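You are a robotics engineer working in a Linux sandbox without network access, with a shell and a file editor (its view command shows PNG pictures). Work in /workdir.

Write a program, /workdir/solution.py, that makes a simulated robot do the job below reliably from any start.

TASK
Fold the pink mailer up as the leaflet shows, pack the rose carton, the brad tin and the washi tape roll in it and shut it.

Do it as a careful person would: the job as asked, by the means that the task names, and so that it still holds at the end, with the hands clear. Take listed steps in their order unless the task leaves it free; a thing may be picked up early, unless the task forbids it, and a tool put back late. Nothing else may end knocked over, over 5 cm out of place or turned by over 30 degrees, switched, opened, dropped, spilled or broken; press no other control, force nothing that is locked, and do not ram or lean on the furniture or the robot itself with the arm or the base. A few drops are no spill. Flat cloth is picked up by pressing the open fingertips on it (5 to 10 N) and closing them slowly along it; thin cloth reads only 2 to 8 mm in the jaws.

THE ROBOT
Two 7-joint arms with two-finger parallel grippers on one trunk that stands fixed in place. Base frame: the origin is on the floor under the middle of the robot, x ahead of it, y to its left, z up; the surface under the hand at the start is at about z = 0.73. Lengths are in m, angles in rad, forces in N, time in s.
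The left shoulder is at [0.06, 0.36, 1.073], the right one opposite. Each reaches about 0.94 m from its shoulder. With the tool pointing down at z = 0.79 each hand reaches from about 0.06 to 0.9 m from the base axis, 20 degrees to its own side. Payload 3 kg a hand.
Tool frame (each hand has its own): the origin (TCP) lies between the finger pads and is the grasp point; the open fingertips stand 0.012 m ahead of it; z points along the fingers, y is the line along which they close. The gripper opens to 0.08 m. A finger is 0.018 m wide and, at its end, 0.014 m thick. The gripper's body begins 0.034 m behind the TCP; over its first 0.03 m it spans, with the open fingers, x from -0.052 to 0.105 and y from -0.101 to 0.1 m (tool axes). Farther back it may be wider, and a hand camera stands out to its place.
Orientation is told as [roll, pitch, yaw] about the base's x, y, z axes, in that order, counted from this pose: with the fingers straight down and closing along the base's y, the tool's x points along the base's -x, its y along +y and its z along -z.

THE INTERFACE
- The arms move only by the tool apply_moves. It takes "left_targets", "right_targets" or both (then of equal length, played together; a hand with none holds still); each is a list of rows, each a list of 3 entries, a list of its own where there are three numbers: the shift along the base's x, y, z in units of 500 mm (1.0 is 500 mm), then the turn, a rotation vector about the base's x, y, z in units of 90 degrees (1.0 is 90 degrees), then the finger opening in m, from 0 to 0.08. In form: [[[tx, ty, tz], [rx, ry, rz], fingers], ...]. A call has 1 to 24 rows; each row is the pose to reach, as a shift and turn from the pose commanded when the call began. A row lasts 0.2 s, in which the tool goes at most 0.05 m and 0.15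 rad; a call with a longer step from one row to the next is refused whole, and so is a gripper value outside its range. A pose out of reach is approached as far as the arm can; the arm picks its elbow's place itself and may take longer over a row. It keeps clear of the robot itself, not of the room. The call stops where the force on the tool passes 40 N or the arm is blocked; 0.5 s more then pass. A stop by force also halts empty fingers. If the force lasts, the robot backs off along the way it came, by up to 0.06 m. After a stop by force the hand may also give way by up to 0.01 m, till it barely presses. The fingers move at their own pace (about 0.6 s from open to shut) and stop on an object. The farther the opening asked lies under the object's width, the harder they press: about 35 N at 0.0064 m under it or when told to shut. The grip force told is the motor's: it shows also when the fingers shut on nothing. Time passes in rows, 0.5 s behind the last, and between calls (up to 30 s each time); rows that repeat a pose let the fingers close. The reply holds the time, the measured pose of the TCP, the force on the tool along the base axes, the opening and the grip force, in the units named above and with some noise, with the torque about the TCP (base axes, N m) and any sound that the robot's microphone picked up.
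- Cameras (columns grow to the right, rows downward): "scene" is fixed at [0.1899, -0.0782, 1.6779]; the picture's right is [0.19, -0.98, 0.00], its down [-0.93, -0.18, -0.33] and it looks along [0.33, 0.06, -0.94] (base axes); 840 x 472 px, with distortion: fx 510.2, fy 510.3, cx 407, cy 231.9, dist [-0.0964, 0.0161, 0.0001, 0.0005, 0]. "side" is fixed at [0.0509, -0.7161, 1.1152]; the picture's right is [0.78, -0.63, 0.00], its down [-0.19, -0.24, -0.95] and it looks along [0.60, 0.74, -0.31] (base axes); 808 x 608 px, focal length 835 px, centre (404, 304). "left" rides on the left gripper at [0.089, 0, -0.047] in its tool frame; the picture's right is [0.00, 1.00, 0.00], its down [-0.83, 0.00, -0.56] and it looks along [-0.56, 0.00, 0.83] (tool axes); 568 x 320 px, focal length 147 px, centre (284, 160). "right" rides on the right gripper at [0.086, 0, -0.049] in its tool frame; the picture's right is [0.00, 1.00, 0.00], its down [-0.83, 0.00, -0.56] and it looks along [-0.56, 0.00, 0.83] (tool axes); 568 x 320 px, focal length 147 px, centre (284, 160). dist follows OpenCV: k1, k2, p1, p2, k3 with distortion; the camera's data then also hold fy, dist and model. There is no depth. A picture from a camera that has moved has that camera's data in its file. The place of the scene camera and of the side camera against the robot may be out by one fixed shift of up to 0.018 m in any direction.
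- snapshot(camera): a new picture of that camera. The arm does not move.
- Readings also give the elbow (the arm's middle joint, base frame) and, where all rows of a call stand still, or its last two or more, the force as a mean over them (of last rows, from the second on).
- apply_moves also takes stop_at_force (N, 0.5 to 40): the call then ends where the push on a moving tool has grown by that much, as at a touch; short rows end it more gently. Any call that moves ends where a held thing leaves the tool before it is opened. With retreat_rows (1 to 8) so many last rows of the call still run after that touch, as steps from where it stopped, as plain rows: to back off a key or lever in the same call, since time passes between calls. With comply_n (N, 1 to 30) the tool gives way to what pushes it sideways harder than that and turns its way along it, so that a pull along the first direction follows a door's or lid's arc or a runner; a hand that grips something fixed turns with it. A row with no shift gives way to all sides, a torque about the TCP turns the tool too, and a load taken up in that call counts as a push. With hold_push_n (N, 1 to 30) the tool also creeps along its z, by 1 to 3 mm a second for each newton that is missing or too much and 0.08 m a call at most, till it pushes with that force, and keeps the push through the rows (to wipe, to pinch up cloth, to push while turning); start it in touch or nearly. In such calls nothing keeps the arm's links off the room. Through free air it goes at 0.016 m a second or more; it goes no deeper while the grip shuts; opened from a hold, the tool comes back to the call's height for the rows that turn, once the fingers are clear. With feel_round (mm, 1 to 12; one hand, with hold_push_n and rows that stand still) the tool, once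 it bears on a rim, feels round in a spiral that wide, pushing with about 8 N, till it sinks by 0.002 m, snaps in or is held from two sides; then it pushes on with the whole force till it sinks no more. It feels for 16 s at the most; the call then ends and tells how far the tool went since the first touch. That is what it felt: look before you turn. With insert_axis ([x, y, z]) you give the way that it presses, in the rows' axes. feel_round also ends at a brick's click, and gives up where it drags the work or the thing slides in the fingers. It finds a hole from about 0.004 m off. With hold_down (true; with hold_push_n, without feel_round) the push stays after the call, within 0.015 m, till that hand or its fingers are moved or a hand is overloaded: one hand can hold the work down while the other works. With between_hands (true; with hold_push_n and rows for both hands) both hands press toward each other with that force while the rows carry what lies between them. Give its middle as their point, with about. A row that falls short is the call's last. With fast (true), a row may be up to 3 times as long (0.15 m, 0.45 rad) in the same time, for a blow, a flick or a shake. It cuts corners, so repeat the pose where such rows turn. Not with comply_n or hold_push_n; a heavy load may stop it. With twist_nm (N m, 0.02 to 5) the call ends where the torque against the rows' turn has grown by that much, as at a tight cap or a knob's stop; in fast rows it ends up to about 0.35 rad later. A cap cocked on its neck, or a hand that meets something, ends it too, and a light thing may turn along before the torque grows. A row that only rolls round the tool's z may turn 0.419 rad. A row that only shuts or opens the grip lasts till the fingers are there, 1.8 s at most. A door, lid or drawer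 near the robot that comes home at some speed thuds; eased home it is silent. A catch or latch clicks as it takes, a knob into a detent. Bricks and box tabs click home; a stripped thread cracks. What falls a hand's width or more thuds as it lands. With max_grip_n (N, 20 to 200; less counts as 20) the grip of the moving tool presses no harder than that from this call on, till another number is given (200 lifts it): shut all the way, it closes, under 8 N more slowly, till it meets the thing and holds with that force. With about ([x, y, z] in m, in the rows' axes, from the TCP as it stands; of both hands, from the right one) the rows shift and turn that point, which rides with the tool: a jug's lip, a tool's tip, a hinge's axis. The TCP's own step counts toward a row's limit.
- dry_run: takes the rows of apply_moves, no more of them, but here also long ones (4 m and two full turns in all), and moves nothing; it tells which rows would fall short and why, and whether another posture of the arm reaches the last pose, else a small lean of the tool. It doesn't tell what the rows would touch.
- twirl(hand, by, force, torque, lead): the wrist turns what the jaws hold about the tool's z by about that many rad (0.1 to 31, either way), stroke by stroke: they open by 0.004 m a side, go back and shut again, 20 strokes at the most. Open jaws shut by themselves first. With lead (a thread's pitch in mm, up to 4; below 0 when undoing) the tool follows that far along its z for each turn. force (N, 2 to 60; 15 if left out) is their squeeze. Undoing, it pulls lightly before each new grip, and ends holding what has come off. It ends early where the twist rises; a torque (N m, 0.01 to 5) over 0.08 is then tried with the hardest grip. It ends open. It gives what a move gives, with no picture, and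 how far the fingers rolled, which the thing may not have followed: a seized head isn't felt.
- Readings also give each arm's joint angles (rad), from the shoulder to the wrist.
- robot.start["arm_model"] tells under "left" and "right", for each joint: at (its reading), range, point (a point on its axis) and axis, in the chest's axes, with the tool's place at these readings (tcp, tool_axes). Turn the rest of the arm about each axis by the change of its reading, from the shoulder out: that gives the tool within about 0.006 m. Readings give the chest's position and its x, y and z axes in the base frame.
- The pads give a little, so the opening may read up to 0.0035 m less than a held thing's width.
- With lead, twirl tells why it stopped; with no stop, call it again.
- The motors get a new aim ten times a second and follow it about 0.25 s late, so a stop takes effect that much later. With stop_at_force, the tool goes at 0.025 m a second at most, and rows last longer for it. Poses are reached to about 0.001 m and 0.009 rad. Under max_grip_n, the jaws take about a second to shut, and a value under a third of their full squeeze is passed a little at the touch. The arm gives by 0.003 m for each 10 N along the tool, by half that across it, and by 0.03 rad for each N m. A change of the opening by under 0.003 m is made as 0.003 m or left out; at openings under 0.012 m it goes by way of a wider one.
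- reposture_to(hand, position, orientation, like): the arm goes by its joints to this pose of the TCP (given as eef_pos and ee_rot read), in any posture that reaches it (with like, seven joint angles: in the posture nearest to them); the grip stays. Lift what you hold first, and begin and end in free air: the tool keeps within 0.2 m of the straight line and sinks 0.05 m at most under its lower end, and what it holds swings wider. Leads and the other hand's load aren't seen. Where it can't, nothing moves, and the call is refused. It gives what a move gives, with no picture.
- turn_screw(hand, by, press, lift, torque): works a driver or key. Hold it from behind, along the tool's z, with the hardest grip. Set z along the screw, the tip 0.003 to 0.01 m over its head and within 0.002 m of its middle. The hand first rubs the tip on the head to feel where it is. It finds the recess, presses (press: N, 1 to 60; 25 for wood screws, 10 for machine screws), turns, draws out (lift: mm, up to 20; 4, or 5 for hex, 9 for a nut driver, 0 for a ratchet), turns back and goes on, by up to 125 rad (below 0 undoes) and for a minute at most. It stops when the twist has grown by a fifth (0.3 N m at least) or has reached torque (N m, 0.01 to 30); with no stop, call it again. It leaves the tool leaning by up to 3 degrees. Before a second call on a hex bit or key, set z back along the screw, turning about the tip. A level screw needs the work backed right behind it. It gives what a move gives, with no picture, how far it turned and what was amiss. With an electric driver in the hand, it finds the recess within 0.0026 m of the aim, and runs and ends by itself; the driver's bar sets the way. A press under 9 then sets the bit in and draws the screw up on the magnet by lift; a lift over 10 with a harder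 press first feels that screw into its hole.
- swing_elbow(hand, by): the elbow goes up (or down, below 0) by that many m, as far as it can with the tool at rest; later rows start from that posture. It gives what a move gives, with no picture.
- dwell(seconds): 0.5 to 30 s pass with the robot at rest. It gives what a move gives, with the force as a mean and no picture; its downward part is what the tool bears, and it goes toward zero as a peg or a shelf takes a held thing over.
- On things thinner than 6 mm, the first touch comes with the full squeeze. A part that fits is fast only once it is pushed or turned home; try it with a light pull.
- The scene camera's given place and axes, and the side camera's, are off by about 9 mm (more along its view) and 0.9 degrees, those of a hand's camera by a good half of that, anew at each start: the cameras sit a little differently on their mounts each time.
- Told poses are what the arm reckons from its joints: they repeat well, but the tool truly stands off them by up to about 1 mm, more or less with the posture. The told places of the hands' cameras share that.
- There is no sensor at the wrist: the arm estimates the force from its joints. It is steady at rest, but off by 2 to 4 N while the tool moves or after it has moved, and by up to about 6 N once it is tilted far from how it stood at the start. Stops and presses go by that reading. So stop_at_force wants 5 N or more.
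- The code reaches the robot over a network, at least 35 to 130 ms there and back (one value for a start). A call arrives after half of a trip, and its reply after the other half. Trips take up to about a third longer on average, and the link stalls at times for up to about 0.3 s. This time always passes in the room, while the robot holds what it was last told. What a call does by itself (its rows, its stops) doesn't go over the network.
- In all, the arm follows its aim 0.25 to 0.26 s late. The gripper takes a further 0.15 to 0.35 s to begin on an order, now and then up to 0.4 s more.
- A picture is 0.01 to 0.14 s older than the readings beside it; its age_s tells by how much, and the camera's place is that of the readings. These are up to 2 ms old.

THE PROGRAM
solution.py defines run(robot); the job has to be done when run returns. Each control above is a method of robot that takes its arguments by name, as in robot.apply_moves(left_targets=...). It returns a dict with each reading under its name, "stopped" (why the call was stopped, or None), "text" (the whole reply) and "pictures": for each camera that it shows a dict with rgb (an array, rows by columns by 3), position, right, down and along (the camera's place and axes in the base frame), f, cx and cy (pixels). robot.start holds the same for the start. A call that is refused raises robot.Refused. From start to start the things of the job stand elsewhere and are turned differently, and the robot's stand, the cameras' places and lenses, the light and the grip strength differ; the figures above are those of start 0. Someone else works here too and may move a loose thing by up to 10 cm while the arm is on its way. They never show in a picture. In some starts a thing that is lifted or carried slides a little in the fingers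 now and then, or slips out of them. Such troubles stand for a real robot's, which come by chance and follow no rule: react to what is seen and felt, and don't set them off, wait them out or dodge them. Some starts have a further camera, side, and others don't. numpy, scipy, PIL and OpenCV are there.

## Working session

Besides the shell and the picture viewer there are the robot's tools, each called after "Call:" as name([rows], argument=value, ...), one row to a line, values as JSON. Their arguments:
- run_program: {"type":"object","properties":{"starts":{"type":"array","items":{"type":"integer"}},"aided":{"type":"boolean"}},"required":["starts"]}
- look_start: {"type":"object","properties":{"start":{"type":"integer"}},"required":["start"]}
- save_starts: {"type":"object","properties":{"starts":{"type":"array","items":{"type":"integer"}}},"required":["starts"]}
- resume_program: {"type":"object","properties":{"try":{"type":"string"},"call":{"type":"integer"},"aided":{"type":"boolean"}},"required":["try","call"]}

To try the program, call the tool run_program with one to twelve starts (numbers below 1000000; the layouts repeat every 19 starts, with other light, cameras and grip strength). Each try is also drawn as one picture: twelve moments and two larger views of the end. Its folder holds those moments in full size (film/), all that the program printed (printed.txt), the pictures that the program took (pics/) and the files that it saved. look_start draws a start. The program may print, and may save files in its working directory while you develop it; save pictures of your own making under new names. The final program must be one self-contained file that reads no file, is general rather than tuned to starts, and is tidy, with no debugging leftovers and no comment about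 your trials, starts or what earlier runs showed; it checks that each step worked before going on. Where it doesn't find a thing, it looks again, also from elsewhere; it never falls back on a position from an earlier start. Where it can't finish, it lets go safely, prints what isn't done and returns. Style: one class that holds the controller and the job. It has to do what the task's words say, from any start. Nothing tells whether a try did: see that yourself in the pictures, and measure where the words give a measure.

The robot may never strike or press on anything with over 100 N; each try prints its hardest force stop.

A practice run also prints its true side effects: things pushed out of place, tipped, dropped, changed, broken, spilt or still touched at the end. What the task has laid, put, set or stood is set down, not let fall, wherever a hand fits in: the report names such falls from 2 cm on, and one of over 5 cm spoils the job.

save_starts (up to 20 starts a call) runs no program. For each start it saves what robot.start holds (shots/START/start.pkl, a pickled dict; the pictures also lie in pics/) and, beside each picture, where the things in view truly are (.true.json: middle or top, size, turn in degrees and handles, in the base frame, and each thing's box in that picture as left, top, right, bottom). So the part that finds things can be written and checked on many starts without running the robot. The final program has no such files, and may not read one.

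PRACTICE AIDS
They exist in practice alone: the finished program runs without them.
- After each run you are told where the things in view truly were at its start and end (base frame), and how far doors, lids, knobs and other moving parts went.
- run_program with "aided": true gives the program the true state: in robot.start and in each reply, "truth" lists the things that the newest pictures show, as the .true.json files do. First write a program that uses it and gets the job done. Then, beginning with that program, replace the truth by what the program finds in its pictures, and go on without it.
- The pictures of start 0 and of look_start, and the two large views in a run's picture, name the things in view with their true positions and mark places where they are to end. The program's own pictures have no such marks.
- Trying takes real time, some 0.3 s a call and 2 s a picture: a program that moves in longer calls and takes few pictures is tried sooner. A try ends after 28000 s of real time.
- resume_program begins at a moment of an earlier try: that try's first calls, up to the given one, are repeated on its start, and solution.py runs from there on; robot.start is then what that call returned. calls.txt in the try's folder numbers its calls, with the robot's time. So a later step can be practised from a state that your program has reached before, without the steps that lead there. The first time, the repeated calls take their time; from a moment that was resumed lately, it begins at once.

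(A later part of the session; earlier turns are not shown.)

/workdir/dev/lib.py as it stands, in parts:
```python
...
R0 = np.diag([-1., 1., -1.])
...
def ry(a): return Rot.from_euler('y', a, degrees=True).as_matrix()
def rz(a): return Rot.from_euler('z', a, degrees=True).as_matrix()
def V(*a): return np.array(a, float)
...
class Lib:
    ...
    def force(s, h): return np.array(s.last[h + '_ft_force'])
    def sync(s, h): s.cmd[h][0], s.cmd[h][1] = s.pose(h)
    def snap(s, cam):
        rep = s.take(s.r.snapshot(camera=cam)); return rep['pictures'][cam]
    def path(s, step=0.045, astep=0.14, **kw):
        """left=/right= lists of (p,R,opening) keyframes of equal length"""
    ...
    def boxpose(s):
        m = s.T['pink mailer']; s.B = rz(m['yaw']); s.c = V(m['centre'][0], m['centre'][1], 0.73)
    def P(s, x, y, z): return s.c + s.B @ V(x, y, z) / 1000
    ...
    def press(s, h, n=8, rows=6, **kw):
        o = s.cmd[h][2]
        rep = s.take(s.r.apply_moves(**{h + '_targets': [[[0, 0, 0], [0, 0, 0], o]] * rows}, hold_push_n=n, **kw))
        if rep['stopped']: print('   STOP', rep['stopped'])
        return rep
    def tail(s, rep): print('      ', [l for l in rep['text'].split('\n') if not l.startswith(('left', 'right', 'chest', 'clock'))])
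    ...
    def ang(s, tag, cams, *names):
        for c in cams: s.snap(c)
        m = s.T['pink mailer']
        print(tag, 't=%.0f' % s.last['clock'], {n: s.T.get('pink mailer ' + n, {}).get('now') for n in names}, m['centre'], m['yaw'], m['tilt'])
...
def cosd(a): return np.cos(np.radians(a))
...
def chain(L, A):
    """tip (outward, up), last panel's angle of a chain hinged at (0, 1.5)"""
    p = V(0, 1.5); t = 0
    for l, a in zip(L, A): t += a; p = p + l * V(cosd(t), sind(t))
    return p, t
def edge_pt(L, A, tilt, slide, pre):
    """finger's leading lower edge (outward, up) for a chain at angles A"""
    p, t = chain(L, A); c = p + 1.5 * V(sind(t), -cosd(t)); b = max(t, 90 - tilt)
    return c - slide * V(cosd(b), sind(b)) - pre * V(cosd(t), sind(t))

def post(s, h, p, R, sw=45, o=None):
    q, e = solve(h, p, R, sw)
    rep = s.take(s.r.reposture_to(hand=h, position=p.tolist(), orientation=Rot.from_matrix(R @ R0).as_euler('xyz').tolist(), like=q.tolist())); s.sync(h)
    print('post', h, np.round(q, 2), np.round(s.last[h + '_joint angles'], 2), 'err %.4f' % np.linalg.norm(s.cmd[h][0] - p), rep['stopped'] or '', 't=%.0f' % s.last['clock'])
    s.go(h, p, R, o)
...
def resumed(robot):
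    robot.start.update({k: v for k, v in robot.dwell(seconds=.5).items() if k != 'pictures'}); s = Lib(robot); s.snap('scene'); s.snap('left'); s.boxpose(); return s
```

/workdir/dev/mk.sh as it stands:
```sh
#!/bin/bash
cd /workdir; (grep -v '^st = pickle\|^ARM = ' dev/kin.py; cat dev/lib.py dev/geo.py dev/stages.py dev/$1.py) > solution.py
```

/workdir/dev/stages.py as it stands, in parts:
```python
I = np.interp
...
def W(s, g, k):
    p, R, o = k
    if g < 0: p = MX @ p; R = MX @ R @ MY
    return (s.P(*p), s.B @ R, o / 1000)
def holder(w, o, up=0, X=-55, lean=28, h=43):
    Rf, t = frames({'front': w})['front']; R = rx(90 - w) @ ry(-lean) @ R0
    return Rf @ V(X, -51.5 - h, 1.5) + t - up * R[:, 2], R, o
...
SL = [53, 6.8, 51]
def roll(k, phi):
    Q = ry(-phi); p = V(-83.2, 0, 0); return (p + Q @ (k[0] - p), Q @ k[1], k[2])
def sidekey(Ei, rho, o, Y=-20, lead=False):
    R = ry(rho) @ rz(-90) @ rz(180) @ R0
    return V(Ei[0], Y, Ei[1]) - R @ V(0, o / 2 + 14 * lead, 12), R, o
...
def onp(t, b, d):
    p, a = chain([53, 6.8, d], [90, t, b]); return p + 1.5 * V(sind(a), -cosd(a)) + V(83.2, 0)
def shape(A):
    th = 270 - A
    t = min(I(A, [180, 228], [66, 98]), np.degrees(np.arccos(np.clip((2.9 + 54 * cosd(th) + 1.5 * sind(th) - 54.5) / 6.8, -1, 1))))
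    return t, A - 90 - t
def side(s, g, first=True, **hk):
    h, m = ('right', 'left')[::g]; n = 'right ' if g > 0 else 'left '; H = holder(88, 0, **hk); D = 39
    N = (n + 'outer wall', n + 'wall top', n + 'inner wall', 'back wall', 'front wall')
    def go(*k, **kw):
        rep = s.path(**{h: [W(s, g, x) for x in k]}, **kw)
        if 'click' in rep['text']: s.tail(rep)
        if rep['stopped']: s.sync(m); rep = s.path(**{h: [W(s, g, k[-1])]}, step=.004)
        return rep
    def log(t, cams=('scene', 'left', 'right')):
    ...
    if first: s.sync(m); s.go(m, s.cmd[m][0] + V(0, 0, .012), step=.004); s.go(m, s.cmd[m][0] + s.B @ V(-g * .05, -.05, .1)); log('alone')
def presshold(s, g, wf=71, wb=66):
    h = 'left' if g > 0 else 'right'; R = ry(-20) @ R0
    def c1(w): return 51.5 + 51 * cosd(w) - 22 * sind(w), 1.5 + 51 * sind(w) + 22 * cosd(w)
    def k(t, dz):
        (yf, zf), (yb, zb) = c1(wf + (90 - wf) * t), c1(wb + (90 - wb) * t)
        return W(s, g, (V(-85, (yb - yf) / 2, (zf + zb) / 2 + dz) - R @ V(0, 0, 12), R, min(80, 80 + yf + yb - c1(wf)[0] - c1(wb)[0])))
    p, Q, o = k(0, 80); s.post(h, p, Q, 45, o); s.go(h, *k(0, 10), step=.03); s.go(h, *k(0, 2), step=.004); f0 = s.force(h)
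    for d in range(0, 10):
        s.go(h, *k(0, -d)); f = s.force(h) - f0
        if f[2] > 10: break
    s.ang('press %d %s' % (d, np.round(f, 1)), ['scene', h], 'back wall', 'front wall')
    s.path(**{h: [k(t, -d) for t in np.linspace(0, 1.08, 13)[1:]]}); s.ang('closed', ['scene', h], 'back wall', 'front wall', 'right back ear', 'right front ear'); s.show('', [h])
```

View /workdir/v/a.png

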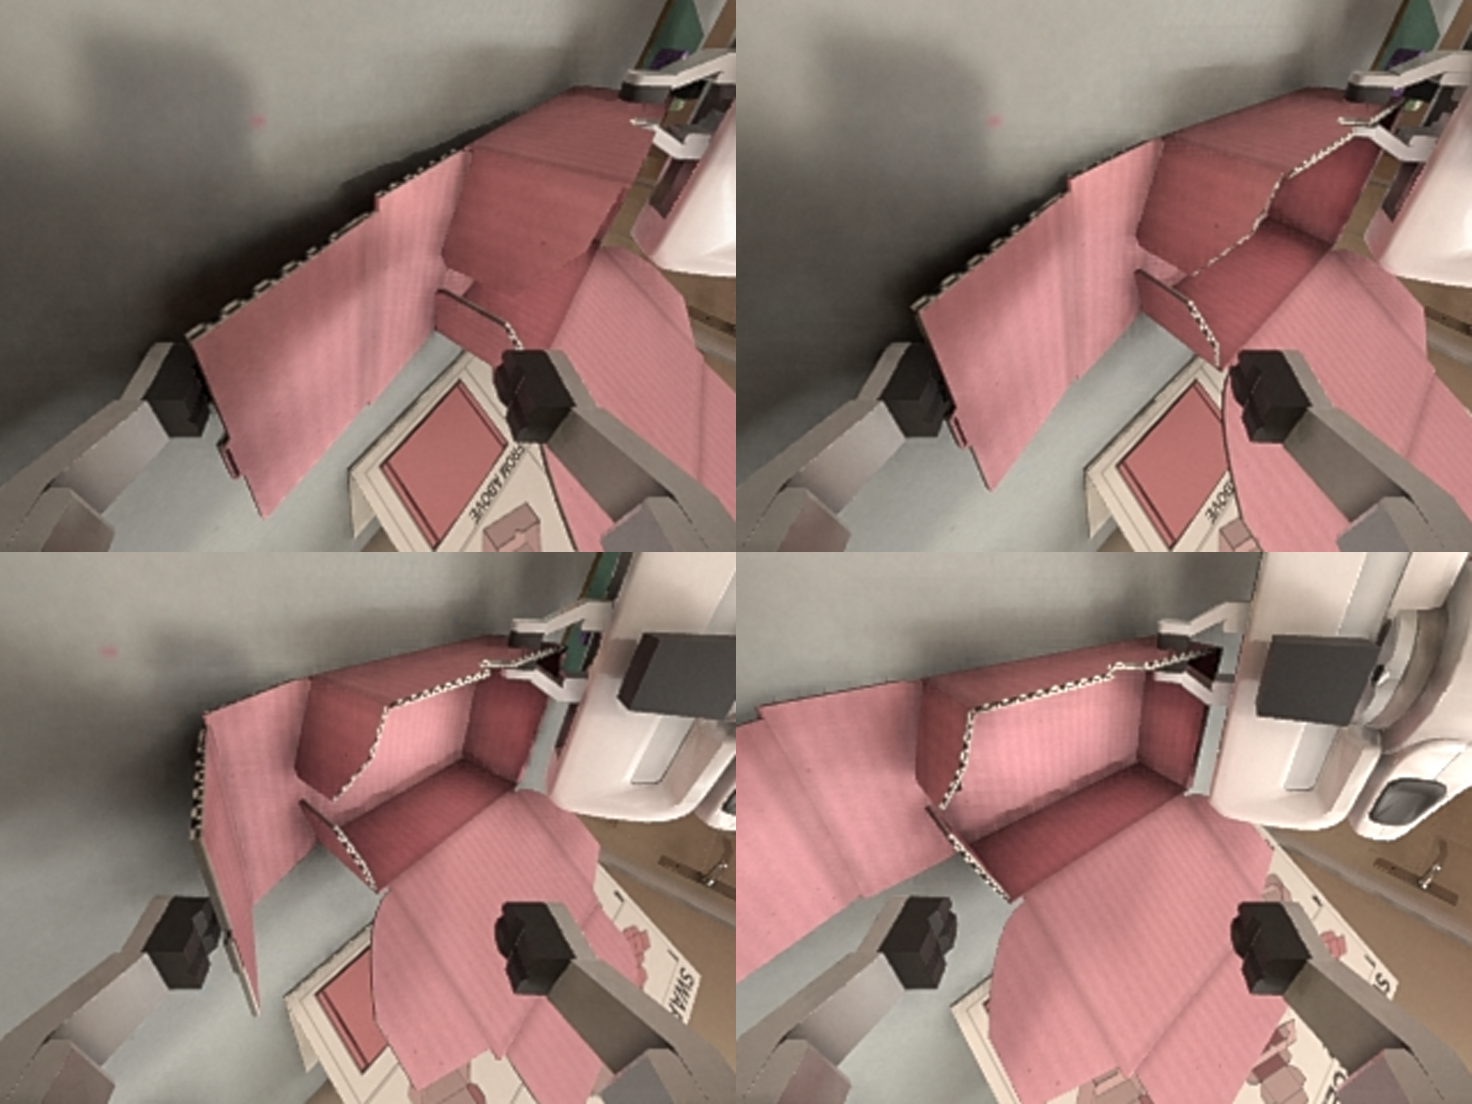

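```bash
cd /workdir
python3 - <<'EOF'
s=open('/workdir/dev/stages.py').read()
a=s.index('def side(s, g'); b=s.index('def presshold')
new='''def tools(s, g):
    h, m = ('right', 'left')[::g]; n = 'right ' if g > 0 else 'left '
    N = (n + 'outer wall', n + 'wall top', n + 'inner wall', 'back wall', 'front wall', n + 'back ear', n + 'front ear')
    def go(*k, **kw):
        rep = s.path(**{h: [W(s, g, x) for x in k]}, **kw)
        if 'click' in rep['text']: s.tail(rep)
        if rep['stopped']: s.sync(m); rep = s.path(**{h: [W(s, g, k[-1])]}, step=.004)
        return rep
    def log(t, cams=('scene', 'left', 'right')):
        for c in cams: s.snap(c)
        b = s.T['pink mailer']; print(t, [s.T.get('pink mailer ' + x, {}).get('now') for x in N], b['centre'], b['yaw'], np.round(s.force(h)), np.round(s.force(m)), s.last[h + '_opening'], s.last[h + '_eef_pos'][2])
    return h, m, go, log
def raise_side(s, g, w=75):
    h, m, go, log = tools(s, g); H = holder(w, 0)
    def pad(E, rho=42):
        R = ry(rho) @ rz(90) @ R0; return V(E[0], -20, E[1]) - R @ V(0, -40, 12), R, 80
    def ka(a): return pad(edge_pt(SL, [a, I(a, [7, 35], [8, 22]), 0], 42, I(a, [20, 50], [10, 16]), 0) + V(83.2, 0))
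    p, R, o = W(s, g, pad((215, 110))); s.post(h, p, R, 35, o)
    s.path(**{m: [W(s, g, roll(H, 7))]}, astep=.03); go(pad((212, 40)), step=.03); go(pad((208, 18)), pad((185, 18)), step=.008); log('under', [h])
    s.path(**{m: [W(s, g, H), W(s, g, (H[0] - V(0, 0, 4), H[1], 0))]}, step=.003, astep=.03); log('down', [h]); a0 = 7
    for a in (28, 60, 91): go(*[ka(x) for x in np.linspace(a0, a, 8)[1:]]); a0 = a; log('A%d' % a, ['scene', h])
    go(*[ka(x) for x in (80, 65, 50, 40)]); k = ka(40); go((k[0] + V(50, 0, 0), k[1], 80), (k[0] + V(105, 0, 10), k[1], 20)); log('rel')
    s.path(**{m: [W(s, g, H)]})
def roll_in(s, g, first, w):
    h, m, go, log = tools(s, g); H = holder(w, 0); D = 39
    def k1(a, off=0):
        b = I(a, [25, 45, 80, 90], [10, 14, 50, 82]); rho = I(a, [25, 60], [22, 36]); o = I(a, [25, 60], [20, 52])
        return sidekey(edge_pt(SL, [a, .75 * b, .25 * b], rho, 10, 0) + V(83.2 + off, 0), rho, o, -15, True)
    def k2(A, pre=0):
        Ei = onp(*shape(A), D); rho = I(A, [180, 215, 248], [36, 18, 0]); return sidekey(Ei, rho, max((84.7 - Ei[0]) / cosd(rho) - pre, 0), -15)
    p, R, o = W(s, g, k1(30, 20)); s.post(h, p + V(0, 0, .06), R, 35, o); s.path(**{m: [W(s, g, (H[0] - V(0, 0, 4), H[1], 0))]}, step=.003); go(k1(30, 20), k1(30)); a0 = 30
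    for a in (60, 90): go(*[k1(x) for x in np.linspace(a0, a, 8)[1:]]); a0 = a; log('B%d' % a, ['scene', h])
    go(k2(176), k2(178), k2(180), k2(180), step=.01); log('180')
    if first:
        k = holder(w, 30); s.path(**{m: [W(s, g, H)] + [W(s, g, k)] * 3 + [W(s, g, (k[0] + V(0, -15, 55), k[1], 30)), W(s, g, (V(-130, -60, 190), R0, 30))]}, step=.03)
        log('free'); s.c[:2] = s.T['pink mailer']['centre'][:2]; presshold(s, g, 73); s.cmd[m][2] = s.last[m + '_opening']; s.press(m, 14, 6, hold_down=True); log('pressed')
        s.c[:2] = s.T['pink mailer']['centre'][:2]
    A0 = 180
    for A in (248, 270): go(*[k2(x) for x in np.linspace(A0, A, int(A - A0) // (4 if A < 250 else 2) + 2)[1:]]); A0 = A; log('A%d' % A)
    k = k2(270, 0); go(k, k); f0 = s.force(h)
    for d in (8, 12, 14, 16):
        rep = go((k[0] - V(0, 0, d), k[1], k[2]), step=.002); log('down%d' % d, ['scene'])
        if (s.force(h) - f0)[2] > 20: break
    go(*[(k[0] - V(0, 0, 3), k[1], 30)] * 3, (k[0] + V(0, 0, 60), k[1], 30), (k[0] + V(60, 0, 150), k[1], 30), step=.02); log('up')
    if first: s.sync(m); s.go(m, s.cmd[m][0] + V(0, 0, .012), step=.004); s.go(m, s.cmd[m][0] + s.B @ V(-g * .02, -.02, .12)); log('alone')
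    else: s.path(**{m: [W(s, g, H)]})
def grab2(s, g, w0, w):
    h = 'left' if g > 0 else 'right'; s.snap('scene'); s.boxpose(); p, R, o = W(s, g, holder(w0, 40, 70)); s.post(h, p + V(0, 0, .02), R, 55, o)
    s.path(**{h: [W(s, g, holder(w0, 40, 40)), W(s, g, holder(w0, 40))]}, step=.025)
    s.path(**{h: [W(s, g, holder(w0, o)) for o in (25, 12, 0, 0, 0)] + [W(s, g, holder(w, 0))]}); s.snap('scene'); s.boxpose()
def ungrab2(s, g, w):
    h = 'left' if g > 0 else 'right'; k = holder(w, 30)
    s.path(**{h: [W(s, g, k)] * 3 + [W(s, g, (k[0] + V(0, -15, 55), k[1], 30)), W(s, g, (V(-130, -60, 190), R0, 30)), W(s, g, (V(-240, -60, 210), R0, 30))]}, step=.03)
'''
s=s[:a]+new+s[b:]
open('/workdir/dev/stages.py','w').write(s)
EOF
cat > dev/e18.py <<'EOF'
def run(robot):
    s = resumed(robot); s.B = rz(-90); s.c = V(.4995, -.0595, .73); s.cmd['right'][2] = 0
    s.path(right=[W(s, -1, holder(w, 0)) for w in (84, 80, 75)])
    raise_side(s, -1); ungrab2(s, -1, 75); s.go('left', s.cmd['left'][0] + V(0, 0, .08)); grab2(s, 1, 73, 75); raise_side(s, 1); roll_in(s, 1, True, 75)
    s.go('left', s.P(-260, -60, 200)); grab2(s, -1, 88, 88); roll_in(s, -1, False, 88); ungrab2(s, -1, 88)
    s.ang('end', ['scene', 'left', 'right'], *[a + b for a in ('left ', 'right ') for b in ('outer wall', 'wall top', 'inner wall')], 'back wall', 'front wall', 'lid')
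EOF
dev/mk.sh e18
```

```text
(no output)
```

Call:
resume_program(try="024_start13", call=186, aided=true)

```text
start 13: the program ran to its end; ended at 396 s after 158 calls; force stops 6, the hardest at 80 N; side effects: swap box front is still touched; swap box left side is still touched; swap box left inner is still touched; picture: runs/032_start13/film.png
truly, at the start (base frame, m): pink mailer middle [0.475, -0.059, 0.731], turned -173.0 degrees; rose carton middle [0.489, 0.405, 0.746], turned -5.0 degrees; pink mailer inside top [0.476, -0.063, 0.733], turned -173.0 degrees; brad tin middle [0.471, 0.317, 0.746], turned -11.0 degrees; washi tape roll middle [0.454, 0.229, 0.746], turned -11.0 degrees; small project board middle [0.471, 0.317, 0.733], turned -11.0 degrees; pink mailer right outer wall middle [0.366, -0.072, 0.731], turned to -0.0 degrees (shut 90.0, open 0.0); pink mailer right front ear middle [0.365, 0.005, 0.731], turned to -0.0 degrees (shut 90.0, open 0.0); pink mailer right wall top middle [0.336, -0.076, 0.731], turned to -0.0 degrees (shut 90.0, open 0.0); pink mailer front wall middle [0.466, 0.018, 0.731], turned to 0.0 degrees (shut 90.0, open 0.0); pink mailer right back ear middle [0.383, -0.147, 0.731], turned to 0.0 degrees (shut 90.0, open 0.0); pink mailer right inner wall middle [0.307, -0.079, 0.731], turned to -0.0 degrees (shut 90.0, open 0.0); pink mailer back wall middle [0.484, -0.137, 0.731], turned to -0.0 degrees (shut 90.0, open 0.0); pink mailer left outer wall middle [0.584, -0.046, 0.731], turned to -0.0 degrees (shut 90.0, open 0.0); pink mailer left front ear middle [0.568, 0.029, 0.731], turned to -0.0 degrees (shut 90.0, open 0.0); pink mailer right lid wing middle [0.403, -0.224, 0.731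], turned to 0.0 degrees (shut 90.0, open 0.0)
truly, at the end (base frame, m): pink mailer middle [0.504, -0.071, 0.731], turned -90.0 degrees; rose carton middle [0.489, 0.405, 0.746], turned -5.0 degrees; pink mailer inside top [0.508, -0.071, 0.733], turned -90.0 degrees; brad tin middle [0.471, 0.317, 0.746], turned -11.0 degrees; washi tape roll middle [0.45, 0.229, 0.746], turned -6.0 degrees; pink mailer left inner wall middle [0.504, -0.005, 0.768], turned to 108.8 degrees (shut 90.0, open 0.0); pink mailer left outer wall middle [0.504, 0.013, 0.758], turned to 89.1 degrees (shut 90.0, open 0.0); pink mailer left front ear middle [0.472, 0.009, 0.759], turned to 89.3 degrees (shut 90.0, open 0.0); pink mailer left wall top middle [0.504, 0.011, 0.787], turned to 39.3 degrees (shut 90.0, open 0.0); pink mailer front wall middle [0.45, -0.071, 0.758], turned to 84.0 degrees (shut 90.0, open 0.0); pink mailer right front ear middle [0.472, -0.155, 0.759], turned to 80.1 degrees (shut 90.0, open 0.0); pink mailer right inner wall middle [0.504, -0.169, 0.79], turned to 64.5 degrees (shut 90.0, open 0.0); pink mailer right outer wall middle [0.504, -0.172, 0.751], turned to 46.2 degrees (shut 90.0, open 0.0); pink mailer right wall top middle [0.504, -0.191, 0.773], turned to 38.5 degrees (shut 90.0, open 0.0); pink mailer back wall middle [0.565, -0.07, 0.757], turned to 70.0 degrees (shut 90.0, open 0.0); pink mailer right back ear middle [0.545, -0.158, 0.762], turned to 70.0 degrees (shut 90.0, open 0.0)
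truly, parts that move: pink mailer right outer wall turns from 90 (shut) to 0 (open) degrees: -0 at the start, -0 to 95.5 on the way, 46.2 at the end; pink mailer right front ear turns from 90 (shut) to 0 (open) degrees: -0 at the start, -0 to 125.2 on the way, 80.1 at the end; pink mailer right wall top turns from 90 (shut) to 0 (open) degrees: -0 at the start, -0 to 73.8 on the way, 38.5 at the end; pink mailer front wall turns from 90 (shut) to 0 (open) degrees: 0 at the start, 0 to 87.4 on the way, 84 at the end; pink mailer right back ear turns from 90 (shut) to 0 (open) degrees: 0 at the start, 0 to 111.2 on the way, 70 at the end; pink mailer right inner wall turns from 90 (shut) to 0 (open) degrees: -0 at the start, -0 to 112.9 on the way, 64.5 at the end; pink mailer back wall turns from 90 (shut) to 0 (open) degrees: -0 at the start, -0 to 84.7 on the way, 70 at the end; pink mailer left outer wall turns from 90 (shut) to 0 (open) degrees: -0 at the start, -0 to 92.4 on the way, 89.1 at the end
0.47 -0.53] [-1.21  0.96  1.27  2.62 -1.2   0.44 -0.55] err 0.0006  t=360
   STOP stopped in row 4 (right hand): the force on the tool passed its limit at 49 N (the readings are from after the stop); the commanded pose is now the measured one
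   STOP stopped in row 2 (right hand): the force on the tool passed its limit at 51 N (the readings are from after the stop); the commanded pose is now the measured one
post left [-0.91  0.68  1.12  2.51 -0.63  0.32  0.68] [-0.9   0.66  1.11  2.52 -0.57  0.3   0.64] err 0.0009  t=366
   STOP stopped in row 9 (right hand): the force on the tool passed its limit at 46 N (the readings are from after the stop); the commanded pose is now the measured one
B60 [70.5, 2.6, 2.0, 69.1, 81.6, 80.9, 85.0] [0.505, -0.075, 0.731] -90.0 [ 0.  3. -0.] [-1. -2.  5.] 0.0518 0.8119
B90 [92.2, 67.1, 23.2, 69.5, 81.5, 107.2, 104.4] [0.505, -0.075, 0.731] -90.0 [4. 2. 2.] [-1. -2.  6.] 0.0521 0.7831
180 [90.6, 68.0, 21.1, 69.5, 81.6, 103.6, 91.6] [0.505, -0.075, 0.731] -90.0 [1. 4. 3.] [-1. -2.  6.] 0.0571 0.7826
A248 [89.0, 41.1, 108.5, 68.4, 81.5, 89.0, 89.3] [0.505, -0.075, 0.731] -90.0 [-5. -3. 14.] [-0. -2.  5.] 0.0283 0.767
A270 [89.8, 40.6, 116.0, 68.8, 81.5, 89.0, 89.4] [0.504, -0.072, 0.731] -90.0 [  1. -11.   9.] [0. 6. 6.] 0.0238 0.7667
down8 [90.0, 45.8, 117.2, 69.1, 81.3, 89.0, 89.5] [0.504, -0.072, 0.731] -90.0 [-6. -2. 25.] [1. 6. 5.] 0.0185 0.765
down12 [90.2, 52.2, 119.7, 69.4, 81.3, 89.0, 89.7] [0.504, -0.072, 0.731] -90.0 [-6.  3. 30.] [1. 6. 5.] 0.012 0.7608
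   STOP stopped in row 2 (left hand): the force on the tool passed its limit at 80 N (the readings are from after the stop); the commanded pose is now the measured one
   STOP stopped in row 3 (left hand): the held thing left the tool; the commanded pose is now the measured one
up [89.1, 40.3, 109.1, 69.8, 81.6, 89.0, 89.3] [0.503, -0.067, 0.733] -89.0 [ 2. -2. -3.] [ 1.  1. -1.] 0.0312 0.7648
   STOP stopped in row 1 (right hand): the force on the tool passed its limit at 46 N (the readings are from after the stop); the commanded pose is now the measured one
   STOP stopped in row 2 (right hand): the force on the tool passed its limit at 49 N (the readings are from after the stop); the commanded pose is now the measured one
end t=396 {'left outer wall': 89.1, 'left wall top': 39.3, 'left inner wall': 108.8, 'right outer wall': 46.2, 'right wall top': 38.5, 'right inner wall': 64.5, 'back wall': 70.0, 'front wall': 84.0, 'lid': -31.3} [0.504, -0.071, 0.732] -90.0 0
```

```bash
cd /workdir && head -c 3000 runs/032_start13/printed.txt
```

```text
post left [-1.01  0.63  1.32  2.6   0.5   0.22 -0.29] [-1.01  0.63  1.32  2.6   0.5   0.23 -0.28] err 0.0002  t=250
under [0.3, -0.0, -0.0, 65.3, 75.1, 70.4, 73.0] [0.499, -0.061, 0.741] -90.0 [ 6. -1. 11.] [-0. -1. -1.] 0.0797 0.7881
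down [9.8, 5.0, 4.3, 65.3, 74.5, 70.4, 73.0] [0.499, -0.06, 0.732] -90.0 [ 4. -0. 10.] [-0. -2. 12.] 0.0797 0.7882
A28 [28.4, 9.4, 8.3, 65.4, 74.5, 70.4, 73.0] [0.499, -0.06, 0.732] -90.0 [ 2.  4. -1.] [-0. -2. 12.] 0.0799 0.8246
A60 [63.8, 7.8, 6.7, 65.4, 74.5, 76.1, 80.0] [0.499, -0.06, 0.732] -90.0 [ 2.  2. -2.] [-0. -2. 12.] 0.0799 0.8544
A91 [92.4, 10.9, 9.2, 65.4, 74.5, 94.9, 97.9] [0.499, -0.06, 0.732] -90.0 [ 2.  2. -0.] [-0. -2. 12.] 0.0799 0.8594
rel [44.3, 1.4, 1.4, 65.4, 74.6, 70.4, 73.0] [0.499, -0.06, 0.732] -90.0 [ 1.  4. -1.] [-1. -1. 11.] 0.0197 0.8497
post left [-0.81  1.02  1.23  2.49 -2.    0.49  0.33] [-0.8   0.99  1.23  2.49 -2.    0.47  0.35] err 0.0003  t=280
post right [-1.43  0.62  1.38  2.66  0.3   0.43 -0.34] [-1.43  0.62  1.38  2.66  0.3   0.43 -0.34] err 0.0007  t=288
under [0.9, 0.3, 0.0, 65.7, 74.8, 69.9, 71.3] [0.495, -0.06, 0.742] -90.0 [-0. -1. -1.] [ 2. -0. -0.] 0.0797 0.784
down [9.1, 4.7, 4.0, 65.7, 74.6, 69.9, 71.3] [0.495, -0.062, 0.732] -90.0 [ 0. -1. -1.] [ 3.  0. 11.] 0.0797 0.784
A28 [29.0, 9.8, 8.8, 65.7, 74.4, 69.9, 71.3] [0.495, -0.061, 0.732] -90.0 [ 1. -1.  0.] [ 2.  1. 11.] 0.0799 0.8251
A60 [63.5, 8.6, 7.4, 65.7, 74.4, 76.2, 79.9] [0.495, -0.061, 0.732] -90.0 [ 0. -2. -0.] [ 2.  1. 11.] 0.0797 0.8543
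A91 [92.1, 11.6, 10.1, 65.7, 74.5, 94.2, 96.6] [0.495, -0.062, 0.732] -90.0 [-1. -1.  1.] [ 2.  1. 11.] 0.0797 0.8598
rel [44.6, 1.4, 1.4, 65.9, 74.6, 70.1, 71.4] [0.495, -0.062, 0.732] -90.0 [0. 0. 0.] [ 2.  1. 11.] 0.0206 0.8499
post right [-1.35  0.64  1.24  2.63 -0.51  0.4   0.32] [-1.34  0.62  1.24  2.63 -0.46  0.38  0.28] err 0.0005  t=310
B60 [71.2, 2.9, 2.3, 66.0, 74.7, 80.3, 83.0] [0.495, -0.061, 0.732] -90.0 [ 2. -0.  1.] [2. 1. 9.] 0.0523 0.8115
B90 [95.5, 65.0, 22.0, 66.0, 74.8, 111.2, 112.6] [0.495, -0.061, 0.731] -90.0 [ 1. -3.  4.] [1. 2. 9.] 0.0526 0.7818
180 [94.1, 65.4, 19.8, 65.9, 74.7, 108.3, 109.0] [0.495, -0.061, 0.731] -90.0 [-0.  0.  2.] [1. 2. 9.] 0.0576 0.7819
free [93.0, 67.1, 19.4, 65.7, 74.6, 106.5, 106.8] [0.495, -0.06, 0.731] -90.0 [-2. -0.  4.] [-0.  2. -1.] 0.0576 0.7818
post left [-0.69  0.85  1.22  2.29 -0.97  0.56 -0.4 ] [-0.7   0.86  1.22  2.28 -0.97  0.57 -0.4 ] err 0.0004  t=324
press 3 [-0.6  2.6 10.6] t=332 {'back wall': 65.6, 'front wall': 74.5} [0.495, -0.059, 0.731] -90.0 0
closed t=335 {'back wall': 65.6, 'front wall': 79.8, 'right back ear': 90.0, 'right front ear': 94.9} [0.493, -0.06, 0.731] -88.0 0
 t=335.0 l p=[0.4964 0.0286 0.7948] err=[ 1.6 -0.5  4.7] aerr=0.9 F=[ 2.   2.1 10.7] o=0.0384
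pressed [90.5, 71.0, 18.0, 65.6, 79.8, 90.0, 94.9] [0.492, -0.06, 0.731] -88.0 [0. 0. 1.] [ 2.  3. 14.] 0.0576 0.7818
A248 [88.6, 73.6, 88.3, 83.8, 80.2, 89.2, 89.1] [0.492, -0.058, 0.731] -89.0 [-2.  1. -0.] [ 3.  3. 13.] 0.024 0.7605
```

```bash
cd /workdir && tail -c +2990 runs/032_start13/printed.txt | head -c 1100; ls runs/032_start13/pics | grep png | tr '\n' ' ' | cut -c 1-1200; grep -n "33[0-9]\.[0-9] s" runs/032_start13/calls.txt | tr '\n' ';'
```

```text
.024 0.7605
   STOP stopped in row 10 (right hand): the held thing left the tool; the commanded pose is now the measured one
   STOP stopped in row 1 (right hand): the held thing left the tool; the commanded pose is now the measured one
A270 [90.0, 67.7, 112.3, 84.0, 80.8, 89.2, 89.5] [0.492, -0.059, 0.732] -89.0 [-1.  4.  1.] [ 2.  2. 14.] 0.0091 0.7599
down8 [90.1, 67.1, 112.9, 84.0, 80.9, 89.2, 89.6] [0.493, -0.059, 0.731] -89.0 [-9. -2. 21.] [ 3.  3. 15.] 0.0091 0.7598
up [90.1, 43.2, 64.8, 84.7, 80.2, 89.2, 89.6] [0.493, -0.06, 0.733] -88.0 [-2.  1. -0.] [ 2.  1. 12.] 0.0302 0.9095
alone [49.4, 43.1, 64.7, 77.0, 71.4, 75.4, 71.4] [0.493, -0.061, 0.731] -88.0 [-0. -1.  1.] [ 2.  1. -1.] 0.0302 0.9092
post right [-1.22  0.99  1.27  2.62 -1.23  0.47 -0.53] [-1.21  0.96  1.27  2.62 -1.2   0.44 -0.55] err 0.0006  t=360
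   STOP stopped in row 4 (right hand): the force on the tool passed its limit at 49 N (the readings are from after the stop); the commanded pose is now the measured one
   STOP stopped in row 2 (right hand): the force on the tool passed its limit at 51 N (the readings 224_scene.png 225_left.png 232_left.png 235_left.png 237_scene.png 238_left.png 240_scene.png 241_left.png 243_scene.png 244_left.png 247_scene.png 248_left.png 249_right.png 253_scene.png 258_scene.png 264_right.png 266_right.png 268_scene.png 269_right.png 271_scene.png 272_right.png 274_scene.png 275_right.png 278_scene.png 279_left.png 280_right.png 287_scene.png 288_right.png 290_scene.png 291_right.png 293_scene.png 294_left.png 295_right.png 297_scene.png 298_left.png 299_right.png 308_scene.png 309_left.png 311_scene.png 312_left.png 314_scene.png 315_left.png 316_right.png 318_scene.png 319_left.png 320_right.png 323_scene.png 324_left.png 325_right.png 328_scene.png 330_scene.png 331_left.png 332_right.png 335_scene.png 336_left.png 337_right.png 339_scene.png 344_scene.png 350_scene.png 351_left.png 353_scene.png 354_left.png 356_scene.png 357_left.png 358_right.png 360_scene.png 361_left.png 362_right.png 364_scene.png 365_left.png 366_right.png 369_scene.png 371_scene.png 374_scene.png 375_left.png 376_right.png 379_scene.png 380_left.png 381_right.png 
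268:268 330.0 s apply_moves;269:269 330.8 s apply_moves;270:270 331.6 s apply_moves;271:271 331.8 s snapshot;272:272 331.9 s snapshot;273:273 335.0 s apply_moves;274:274 335.1 s snapshot;275:275 335.2 s snapshot;276:276 337.0 s apply_moves;277:277 337.1 s snapshot;278:278 337.2 s snapshot;279:279 337.3 s snapshot;
```

```bash
cd /workdir && python3 -c "
import cv2,numpy as np,glob
f=['runs/032_start13/pics/%d_left.png'%k for k in (298,309,312,319)]
ims=[cv2.resize(cv2.imread(n)[60:300,130:450],None,fx=2.3,fy=2.3,interpolation=cv2.INTER_CUBIC) for n in f[:4]]
cv2.imwrite('v/a.png',np.vstack([np.hstack(ims[:2]),np.hstack(ims[2:])]))"
```

```text
(no output)
```

View /workdir/v/a.png

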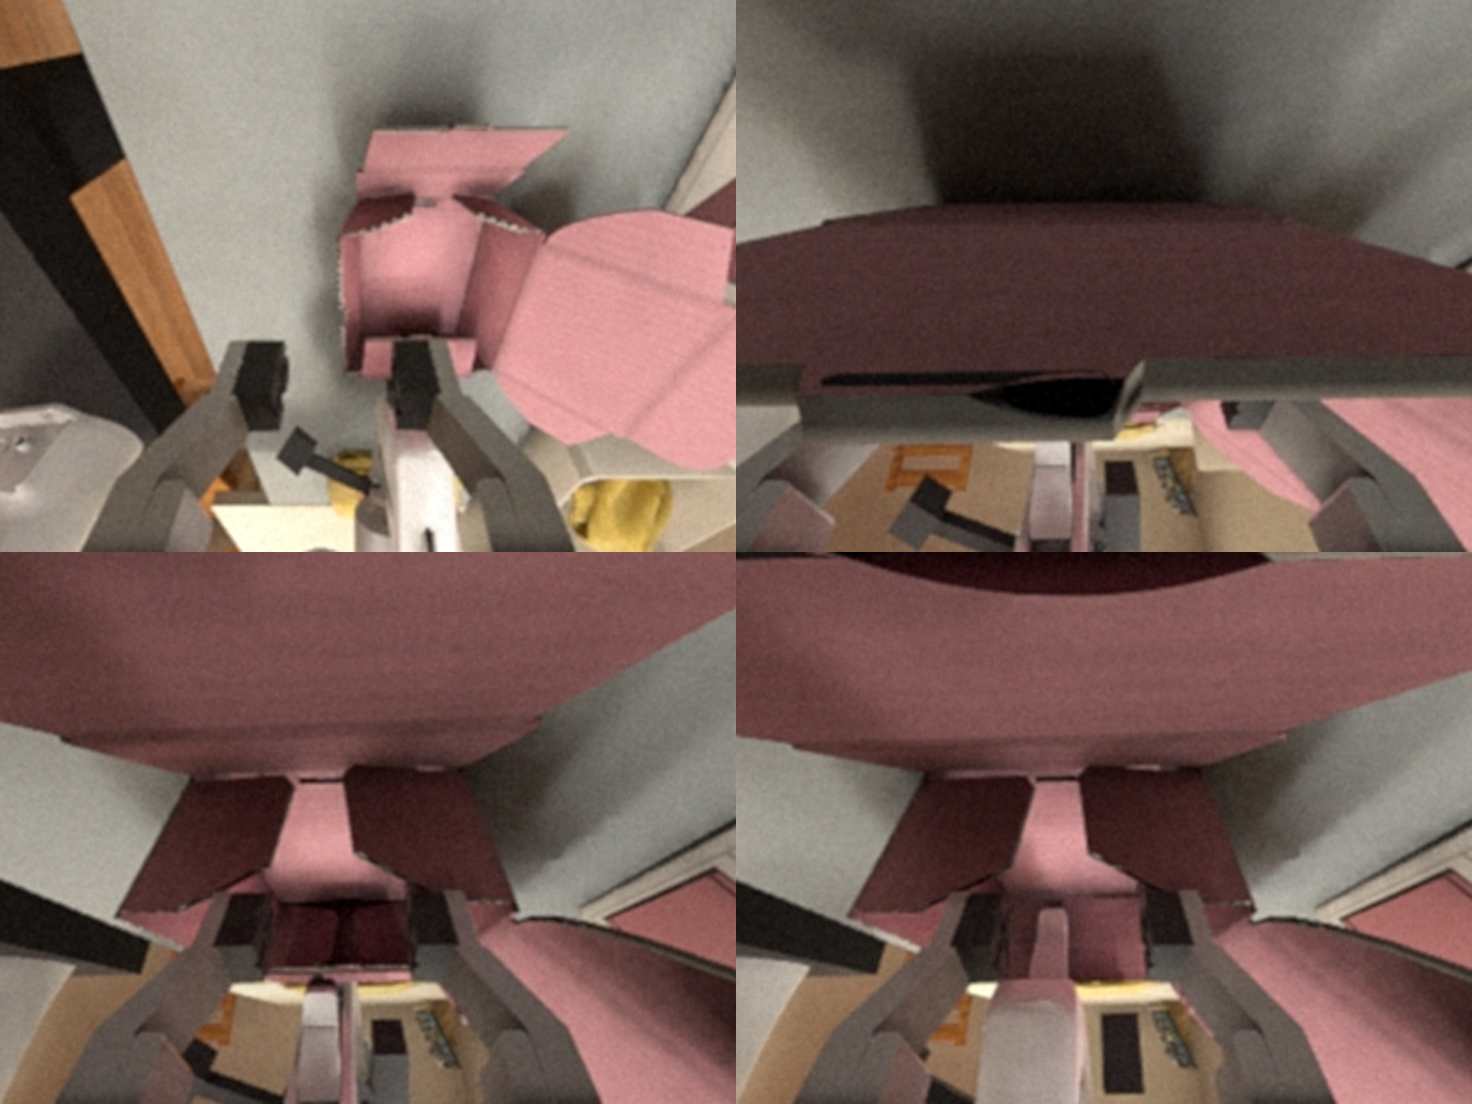

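```bash
cd /workdir
sed -n 255,266p runs/032_start13/calls.txt
python3 - <<'EOF'
s=open('/workdir/dev/stages.py').read()
s=s.replace("    def k(t, dz):\n        (yf","    def k(t, dz, X=-85):\n        (yf").replace("V(-85, (yb - yf) / 2","V(X, (yb - yf) / 2")
s=s.replace("[k(t, -d) for t in np.linspace(0, 1.08, 13)[1:]]","[k(t, -d, I(t, [0, .45], [-85, -76.5])) for t in np.linspace(0, 1.08, 13)[1:]]").replace("'right back ear', 'right front ear'); s.show","'left back ear', 'left front ear', 'left outer wall'); s.show")
s=s.replace("""    p, R, o = W(s, g, k1(30, 20)); s.post""","""    if not skip: approach(s, g, first, w, k1, k2)
    close_in(s, g, first, w, k2)
def approach(s, g, first, w, k1, k2):
    h, m, go, log = tools(s, g); H = holder(w, 0)
    p, R, o = W(s, g, k1(30, 20)); s.post""").replace("def roll_in(s, g, first, w):","def roll_in(s, g, first, w, skip=False):")
s=s.replace("""        log('free'); s.c[:2]""","""def close_in(s, g, first, w, k2):
    h, m, go, log = tools(s, g); H = holder(w, 0)
    if first:
        log('free'); s.c[:2]""")
s=s.replace("    go(*[(k[0] - V(0, 0, 3), k[1], 30)] * 3,","    go((k[0] - V(0, 0, 7), k[1], k[2]), step=.003); go(*[(k[0] - V(0, 0, 6), k[1], o) for o in (15, 22, 30)],")
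open('/workdir/dev/stages.py','w').write(s)
EOF
cat > dev/e19.py <<'EOF'
def run(robot):
    s = resumed(robot); s.cmd['right'][2] = .0576; roll_in(s, 1, True, 75, True)
    if s.T['pink mailer right wall top']['now'] < 85: return
    s.go('left', s.P(-260, -60, 200)); grab2(s, -1, 88, 88); roll_in(s, -1, False, 88); ungrab2(s, -1, 88)
    s.ang('end', ['scene', 'left', 'right'], *[a + b for a in ('left ', 'right ') for b in ('outer wall', 'wall top', 'inner wall')], 'back wall', 'front wall', 'lid')
EOF
dev/mk.sh e19
```

```text
255 319.2 s apply_moves
256 319.3 s snapshot
257 319.5 s snapshot
258 319.6 s snapshot
259 322.6 s apply_moves
260 322.6 s snapshot
261 322.8 s snapshot
262 322.9 s snapshot
263 324.3 s reposture_to
264 326.0 s apply_moves
265 327.2 s apply_moves
266 328.4 s apply_moves
```

Call:
resume_program(try="032_start13", call=259, aided=true)

```text
start 13: the program ran to its end; ended at 417 s after 98 calls; force stops 0; side effects: none; picture: runs/033_start13/film.png
truly, at the start (base frame, m): pink mailer middle [0.475, -0.059, 0.731], turned -173.0 degrees; rose carton middle [0.489, 0.405, 0.746], turned -5.0 degrees; pink mailer inside top [0.476, -0.063, 0.733], turned -173.0 degrees; brad tin middle [0.471, 0.317, 0.746], turned -11.0 degrees; washi tape roll middle [0.454, 0.229, 0.746], turned -11.0 degrees; small project board middle [0.471, 0.317, 0.733], turned -11.0 degrees; pink mailer right outer wall middle [0.366, -0.072, 0.731], turned to -0.0 degrees (shut 90.0, open 0.0); pink mailer right front ear middle [0.365, 0.005, 0.731], turned to -0.0 degrees (shut 90.0, open 0.0); pink mailer right wall top middle [0.336, -0.076, 0.731], turned to -0.0 degrees (shut 90.0, open 0.0); pink mailer front wall middle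 [0.466, 0.018, 0.731], turned to 0.0 degrees (shut 90.0, open 0.0); pink mailer right back ear middle [0.383, -0.147, 0.731], turned to 0.0 degrees (shut 90.0, open 0.0); pink mailer right inner wall middle [0.307, -0.079, 0.731], turned to -0.0 degrees (shut 90.0, open 0.0); pink mailer back wall middle [0.484, -0.137, 0.731], turned to -0.0 degrees (shut 90.0, open 0.0); pink mailer left outer wall middle [0.584, -0.046, 0.731], turned to -0.0 degrees (shut 90.0, open 0.0); pink mailer left front ear middle [0.568, 0.029, 0.731], turned to -0.0 degrees (shut 90.0, open 0.0); pink mailer right lid wing middle [0.403, -0.224, 0.731], turned to 0.0 degrees (shut 90.0, open 0.0)
truly, at the end (base frame, m): pink mailer middle [0.493, -0.062, 0.731], turned -90.0 degrees; rose carton middle [0.489, 0.405, 0.746], turned -5.0 degrees; pink mailer inside top [0.497, -0.062, 0.733], turned -90.0 degrees; brad tin middle [0.471, 0.317, 0.746], turned -11.0 degrees; washi tape roll middle [0.45, 0.229, 0.746], turned -6.0 degrees; pink mailer left lid wing middle [0.573, 0.03, 0.827], turned to -1.5 degrees (shut 90.0, open 0.0); pink mailer left wall top middle [0.493, 0.019, 0.785], turned to 83.1 degrees (shut 90.0, open 0.0); pink mailer left outer wall middle [0.493, 0.022, 0.758], turned to 89.5 degrees (shut 90.0, open 0.0); pink mailer left inner wall middle [0.493, 0.015, 0.76], turned to 96.1 degrees (shut 90.0, open 0.0); pink mailer lid middle [0.572, -0.061, 0.827], turned to -31.4 degrees (shut 90.0, open 0.0); pink mailer tuck flap middle [0.61, -0.061, 0.888], turned to 1.2 degrees (shut 90.0, open 0.0); pink mailer front wall middle [0.441, -0.062, 0.758], turned to 88.9 degrees (shut 90.0, open 0.0); pink mailer back wall middle [0.545, -0.061, 0.758], turned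 to 89.1 degrees (shut 90.0, open 0.0); pink mailer right wall top middle [0.493, -0.142, 0.785], turned to 89.6 degrees (shut 90.0, open 0.0); pink mailer right lid wing middle [0.572, -0.153, 0.827], turned to -0.0 degrees (shut 90.0, open 0.0); pink mailer right front ear middle [0.463, -0.142, 0.757], turned to 89.4 degrees (shut 90.0, open 0.0)
truly, parts that move: pink mailer right outer wall turns from 90 (shut) to 0 (open) degrees: -0 at the start, -0 to 95.5 on the way, 89.4 at the end; pink mailer right front ear turns from 90 (shut) to 0 (open) degrees: -0 at the start, -0 to 112.6 on the way, 89.4 at the end; pink mailer right wall top turns from 90 (shut) to 0 (open) degrees: -0 at the start, -0 to 90.6 on the way, 89.6 at the end; pink mailer front wall turns from 90 (shut) to 0 (open) degrees: 0 at the start, 0 to 89.6 on the way, 88.9 at the end; pink mailer right back ear turns from 90 (shut) to 0 (open) degrees: 0 at the start, 0 to 111.2 on the way, 89.4 at the end; pink mailer right inner wall turns from 90 (shut) to 0 (open) degrees: -0 at the start, -0 to 109.6 on the way, 89.6 at the end; pink mailer back wall turns from 90 (shut) to 0 (open) degrees: -0 at the start, -0 to 89.1 on the way, 89.1 at the end; pink mailer left outer wall turns from 90 (shut) to 0 (open) degrees: -0 at the start, -0 to 92.4 on the way, 89.5 at the end
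'heard: click']
down8 [89.6, 81.2, 99.2, 86.1, 89.3, 89.2, 89.4] [0.494, -0.06, 0.731] -90.0 [0. 3. 4.] [ 1.  0. 13.] 0.0096 0.7533
down12 [89.6, 83.6, 96.8, 86.1, 89.3, 89.2, 89.4] [0.494, -0.06, 0.731] -90.0 [-0.  2. 12.] [ 1.  1. 13.] 0.0096 0.7529
down14 [89.5, 90.3, 90.0, 86.1, 89.3, 89.2, 89.4] [0.494, -0.06, 0.731] -90.0 [-2.  0. 17.] [ 1.  1. 13.] 0.0096 0.7521
down16 [89.5, 90.5, 89.8, 86.1, 89.3, 89.2, 89.4] [0.494, -0.06, 0.731] -90.0 [-3. -1. 21.] [ 1.  1. 13.] 0.0096 0.7521
up [89.5, 89.6, 89.6, 86.3, 89.4, 89.2, 89.4] [0.494, -0.06, 0.731] -90.0 [-1.  2. -1.] [ 1.  2. 14.] 0.0295 0.9102
alone [89.4, 89.6, 89.6, 87.0, 89.2, 89.2, 89.4] [0.495, -0.061, 0.731] -90.0 [ 1. -1.  0.] [ 6. -1. -1.] 0.0295 0.9097
post right [-1.21  0.99  1.27  2.62 -1.28  0.46 -0.46] [-1.2   0.96  1.26  2.63 -1.25  0.42 -0.47] err 0.0005  t=374
post left [-0.98  0.67  1.15  2.56 -0.67  0.3   0.71] [-0.97  0.65  1.14  2.57 -0.61  0.28  0.66] err 0.0004  t=381
B60 [72.1, 2.3, 1.7, 87.7, 89.1, 87.3, 87.8] [0.494, -0.061, 0.732] -90.0 [ 2.  0. -1.] [-0. -2. 10.] 0.0516 0.8118
B90 [90.4, 80.3, 10.6, 87.9, 88.5, 90.0, 90.0] [0.495, -0.061, 0.732] -90.0 [ 0.  3. -0.] [-0. -1. 10.] 0.0518 0.7821
180 [90.4, 79.7, 8.1, 88.0, 88.4, 89.8, 89.8] [0.495, -0.061, 0.732] -90.0 [1. 2. 1.] [-0. -2. 10.] 0.0581 0.7822
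   STOP stopped in row 18 (left hand): the held thing left the tool; the commanded pose is now the measured one
A248 [90.3, 98.9, 58.5, 88.0, 88.4, 89.8, 89.8] [0.495, -0.061, 0.731] -90.0 [-0.  1.  2.] [-1.  1.  0.] 0.024 0.7617
   STOP stopped in row 11 (left hand): the held thing left the tool; the commanded pose is now the measured one
   STOP stopped in row 1 (left hand): the held thing left the tool; the commanded pose is now the measured one
A270 [89.7, 76.4, 103.9, 88.1, 88.4, 89.8, 89.5] [0.494, -0.061, 0.732] -90.0 [-0.  0.  1.] [0. 1. 0.] 0.0096 0.761
down8 [90.4, 78.9, 101.5, 88.1, 88.5, 89.8, 89.8] [0.494, -0.061, 0.732] -90.0 [-5.  5. 21.] [1. 1. 0.] 0.0094 0.7606
       ['heard: click']
down12 [90.4, 79.9, 100.5, 88.4, 88.5, 89.8, 89.8] [0.494, -0.062, 0.732] -90.0 [-6.  6. 30.] [2. 0. 0.] 0.0094 0.7604
up [89.5, 83.1, 96.1, 89.0, 88.7, 89.8, 89.4] [0.494, -0.061, 0.732] -90.0 [ 2. -0. -1.] [ 0. -2.  0.] 0.0305 0.9092
end t=417 {'left outer wall': 89.5, 'left wall top': 83.1, 'left inner wall': 96.1, 'right outer wall': 89.4, 'right wall top': 89.6, 'right inner wall': 89.6, 'back wall': 89.1, 'front wall': 88.9, 'lid': -31.4} [0.493, -0.062, 0.731] -90.0 0
```

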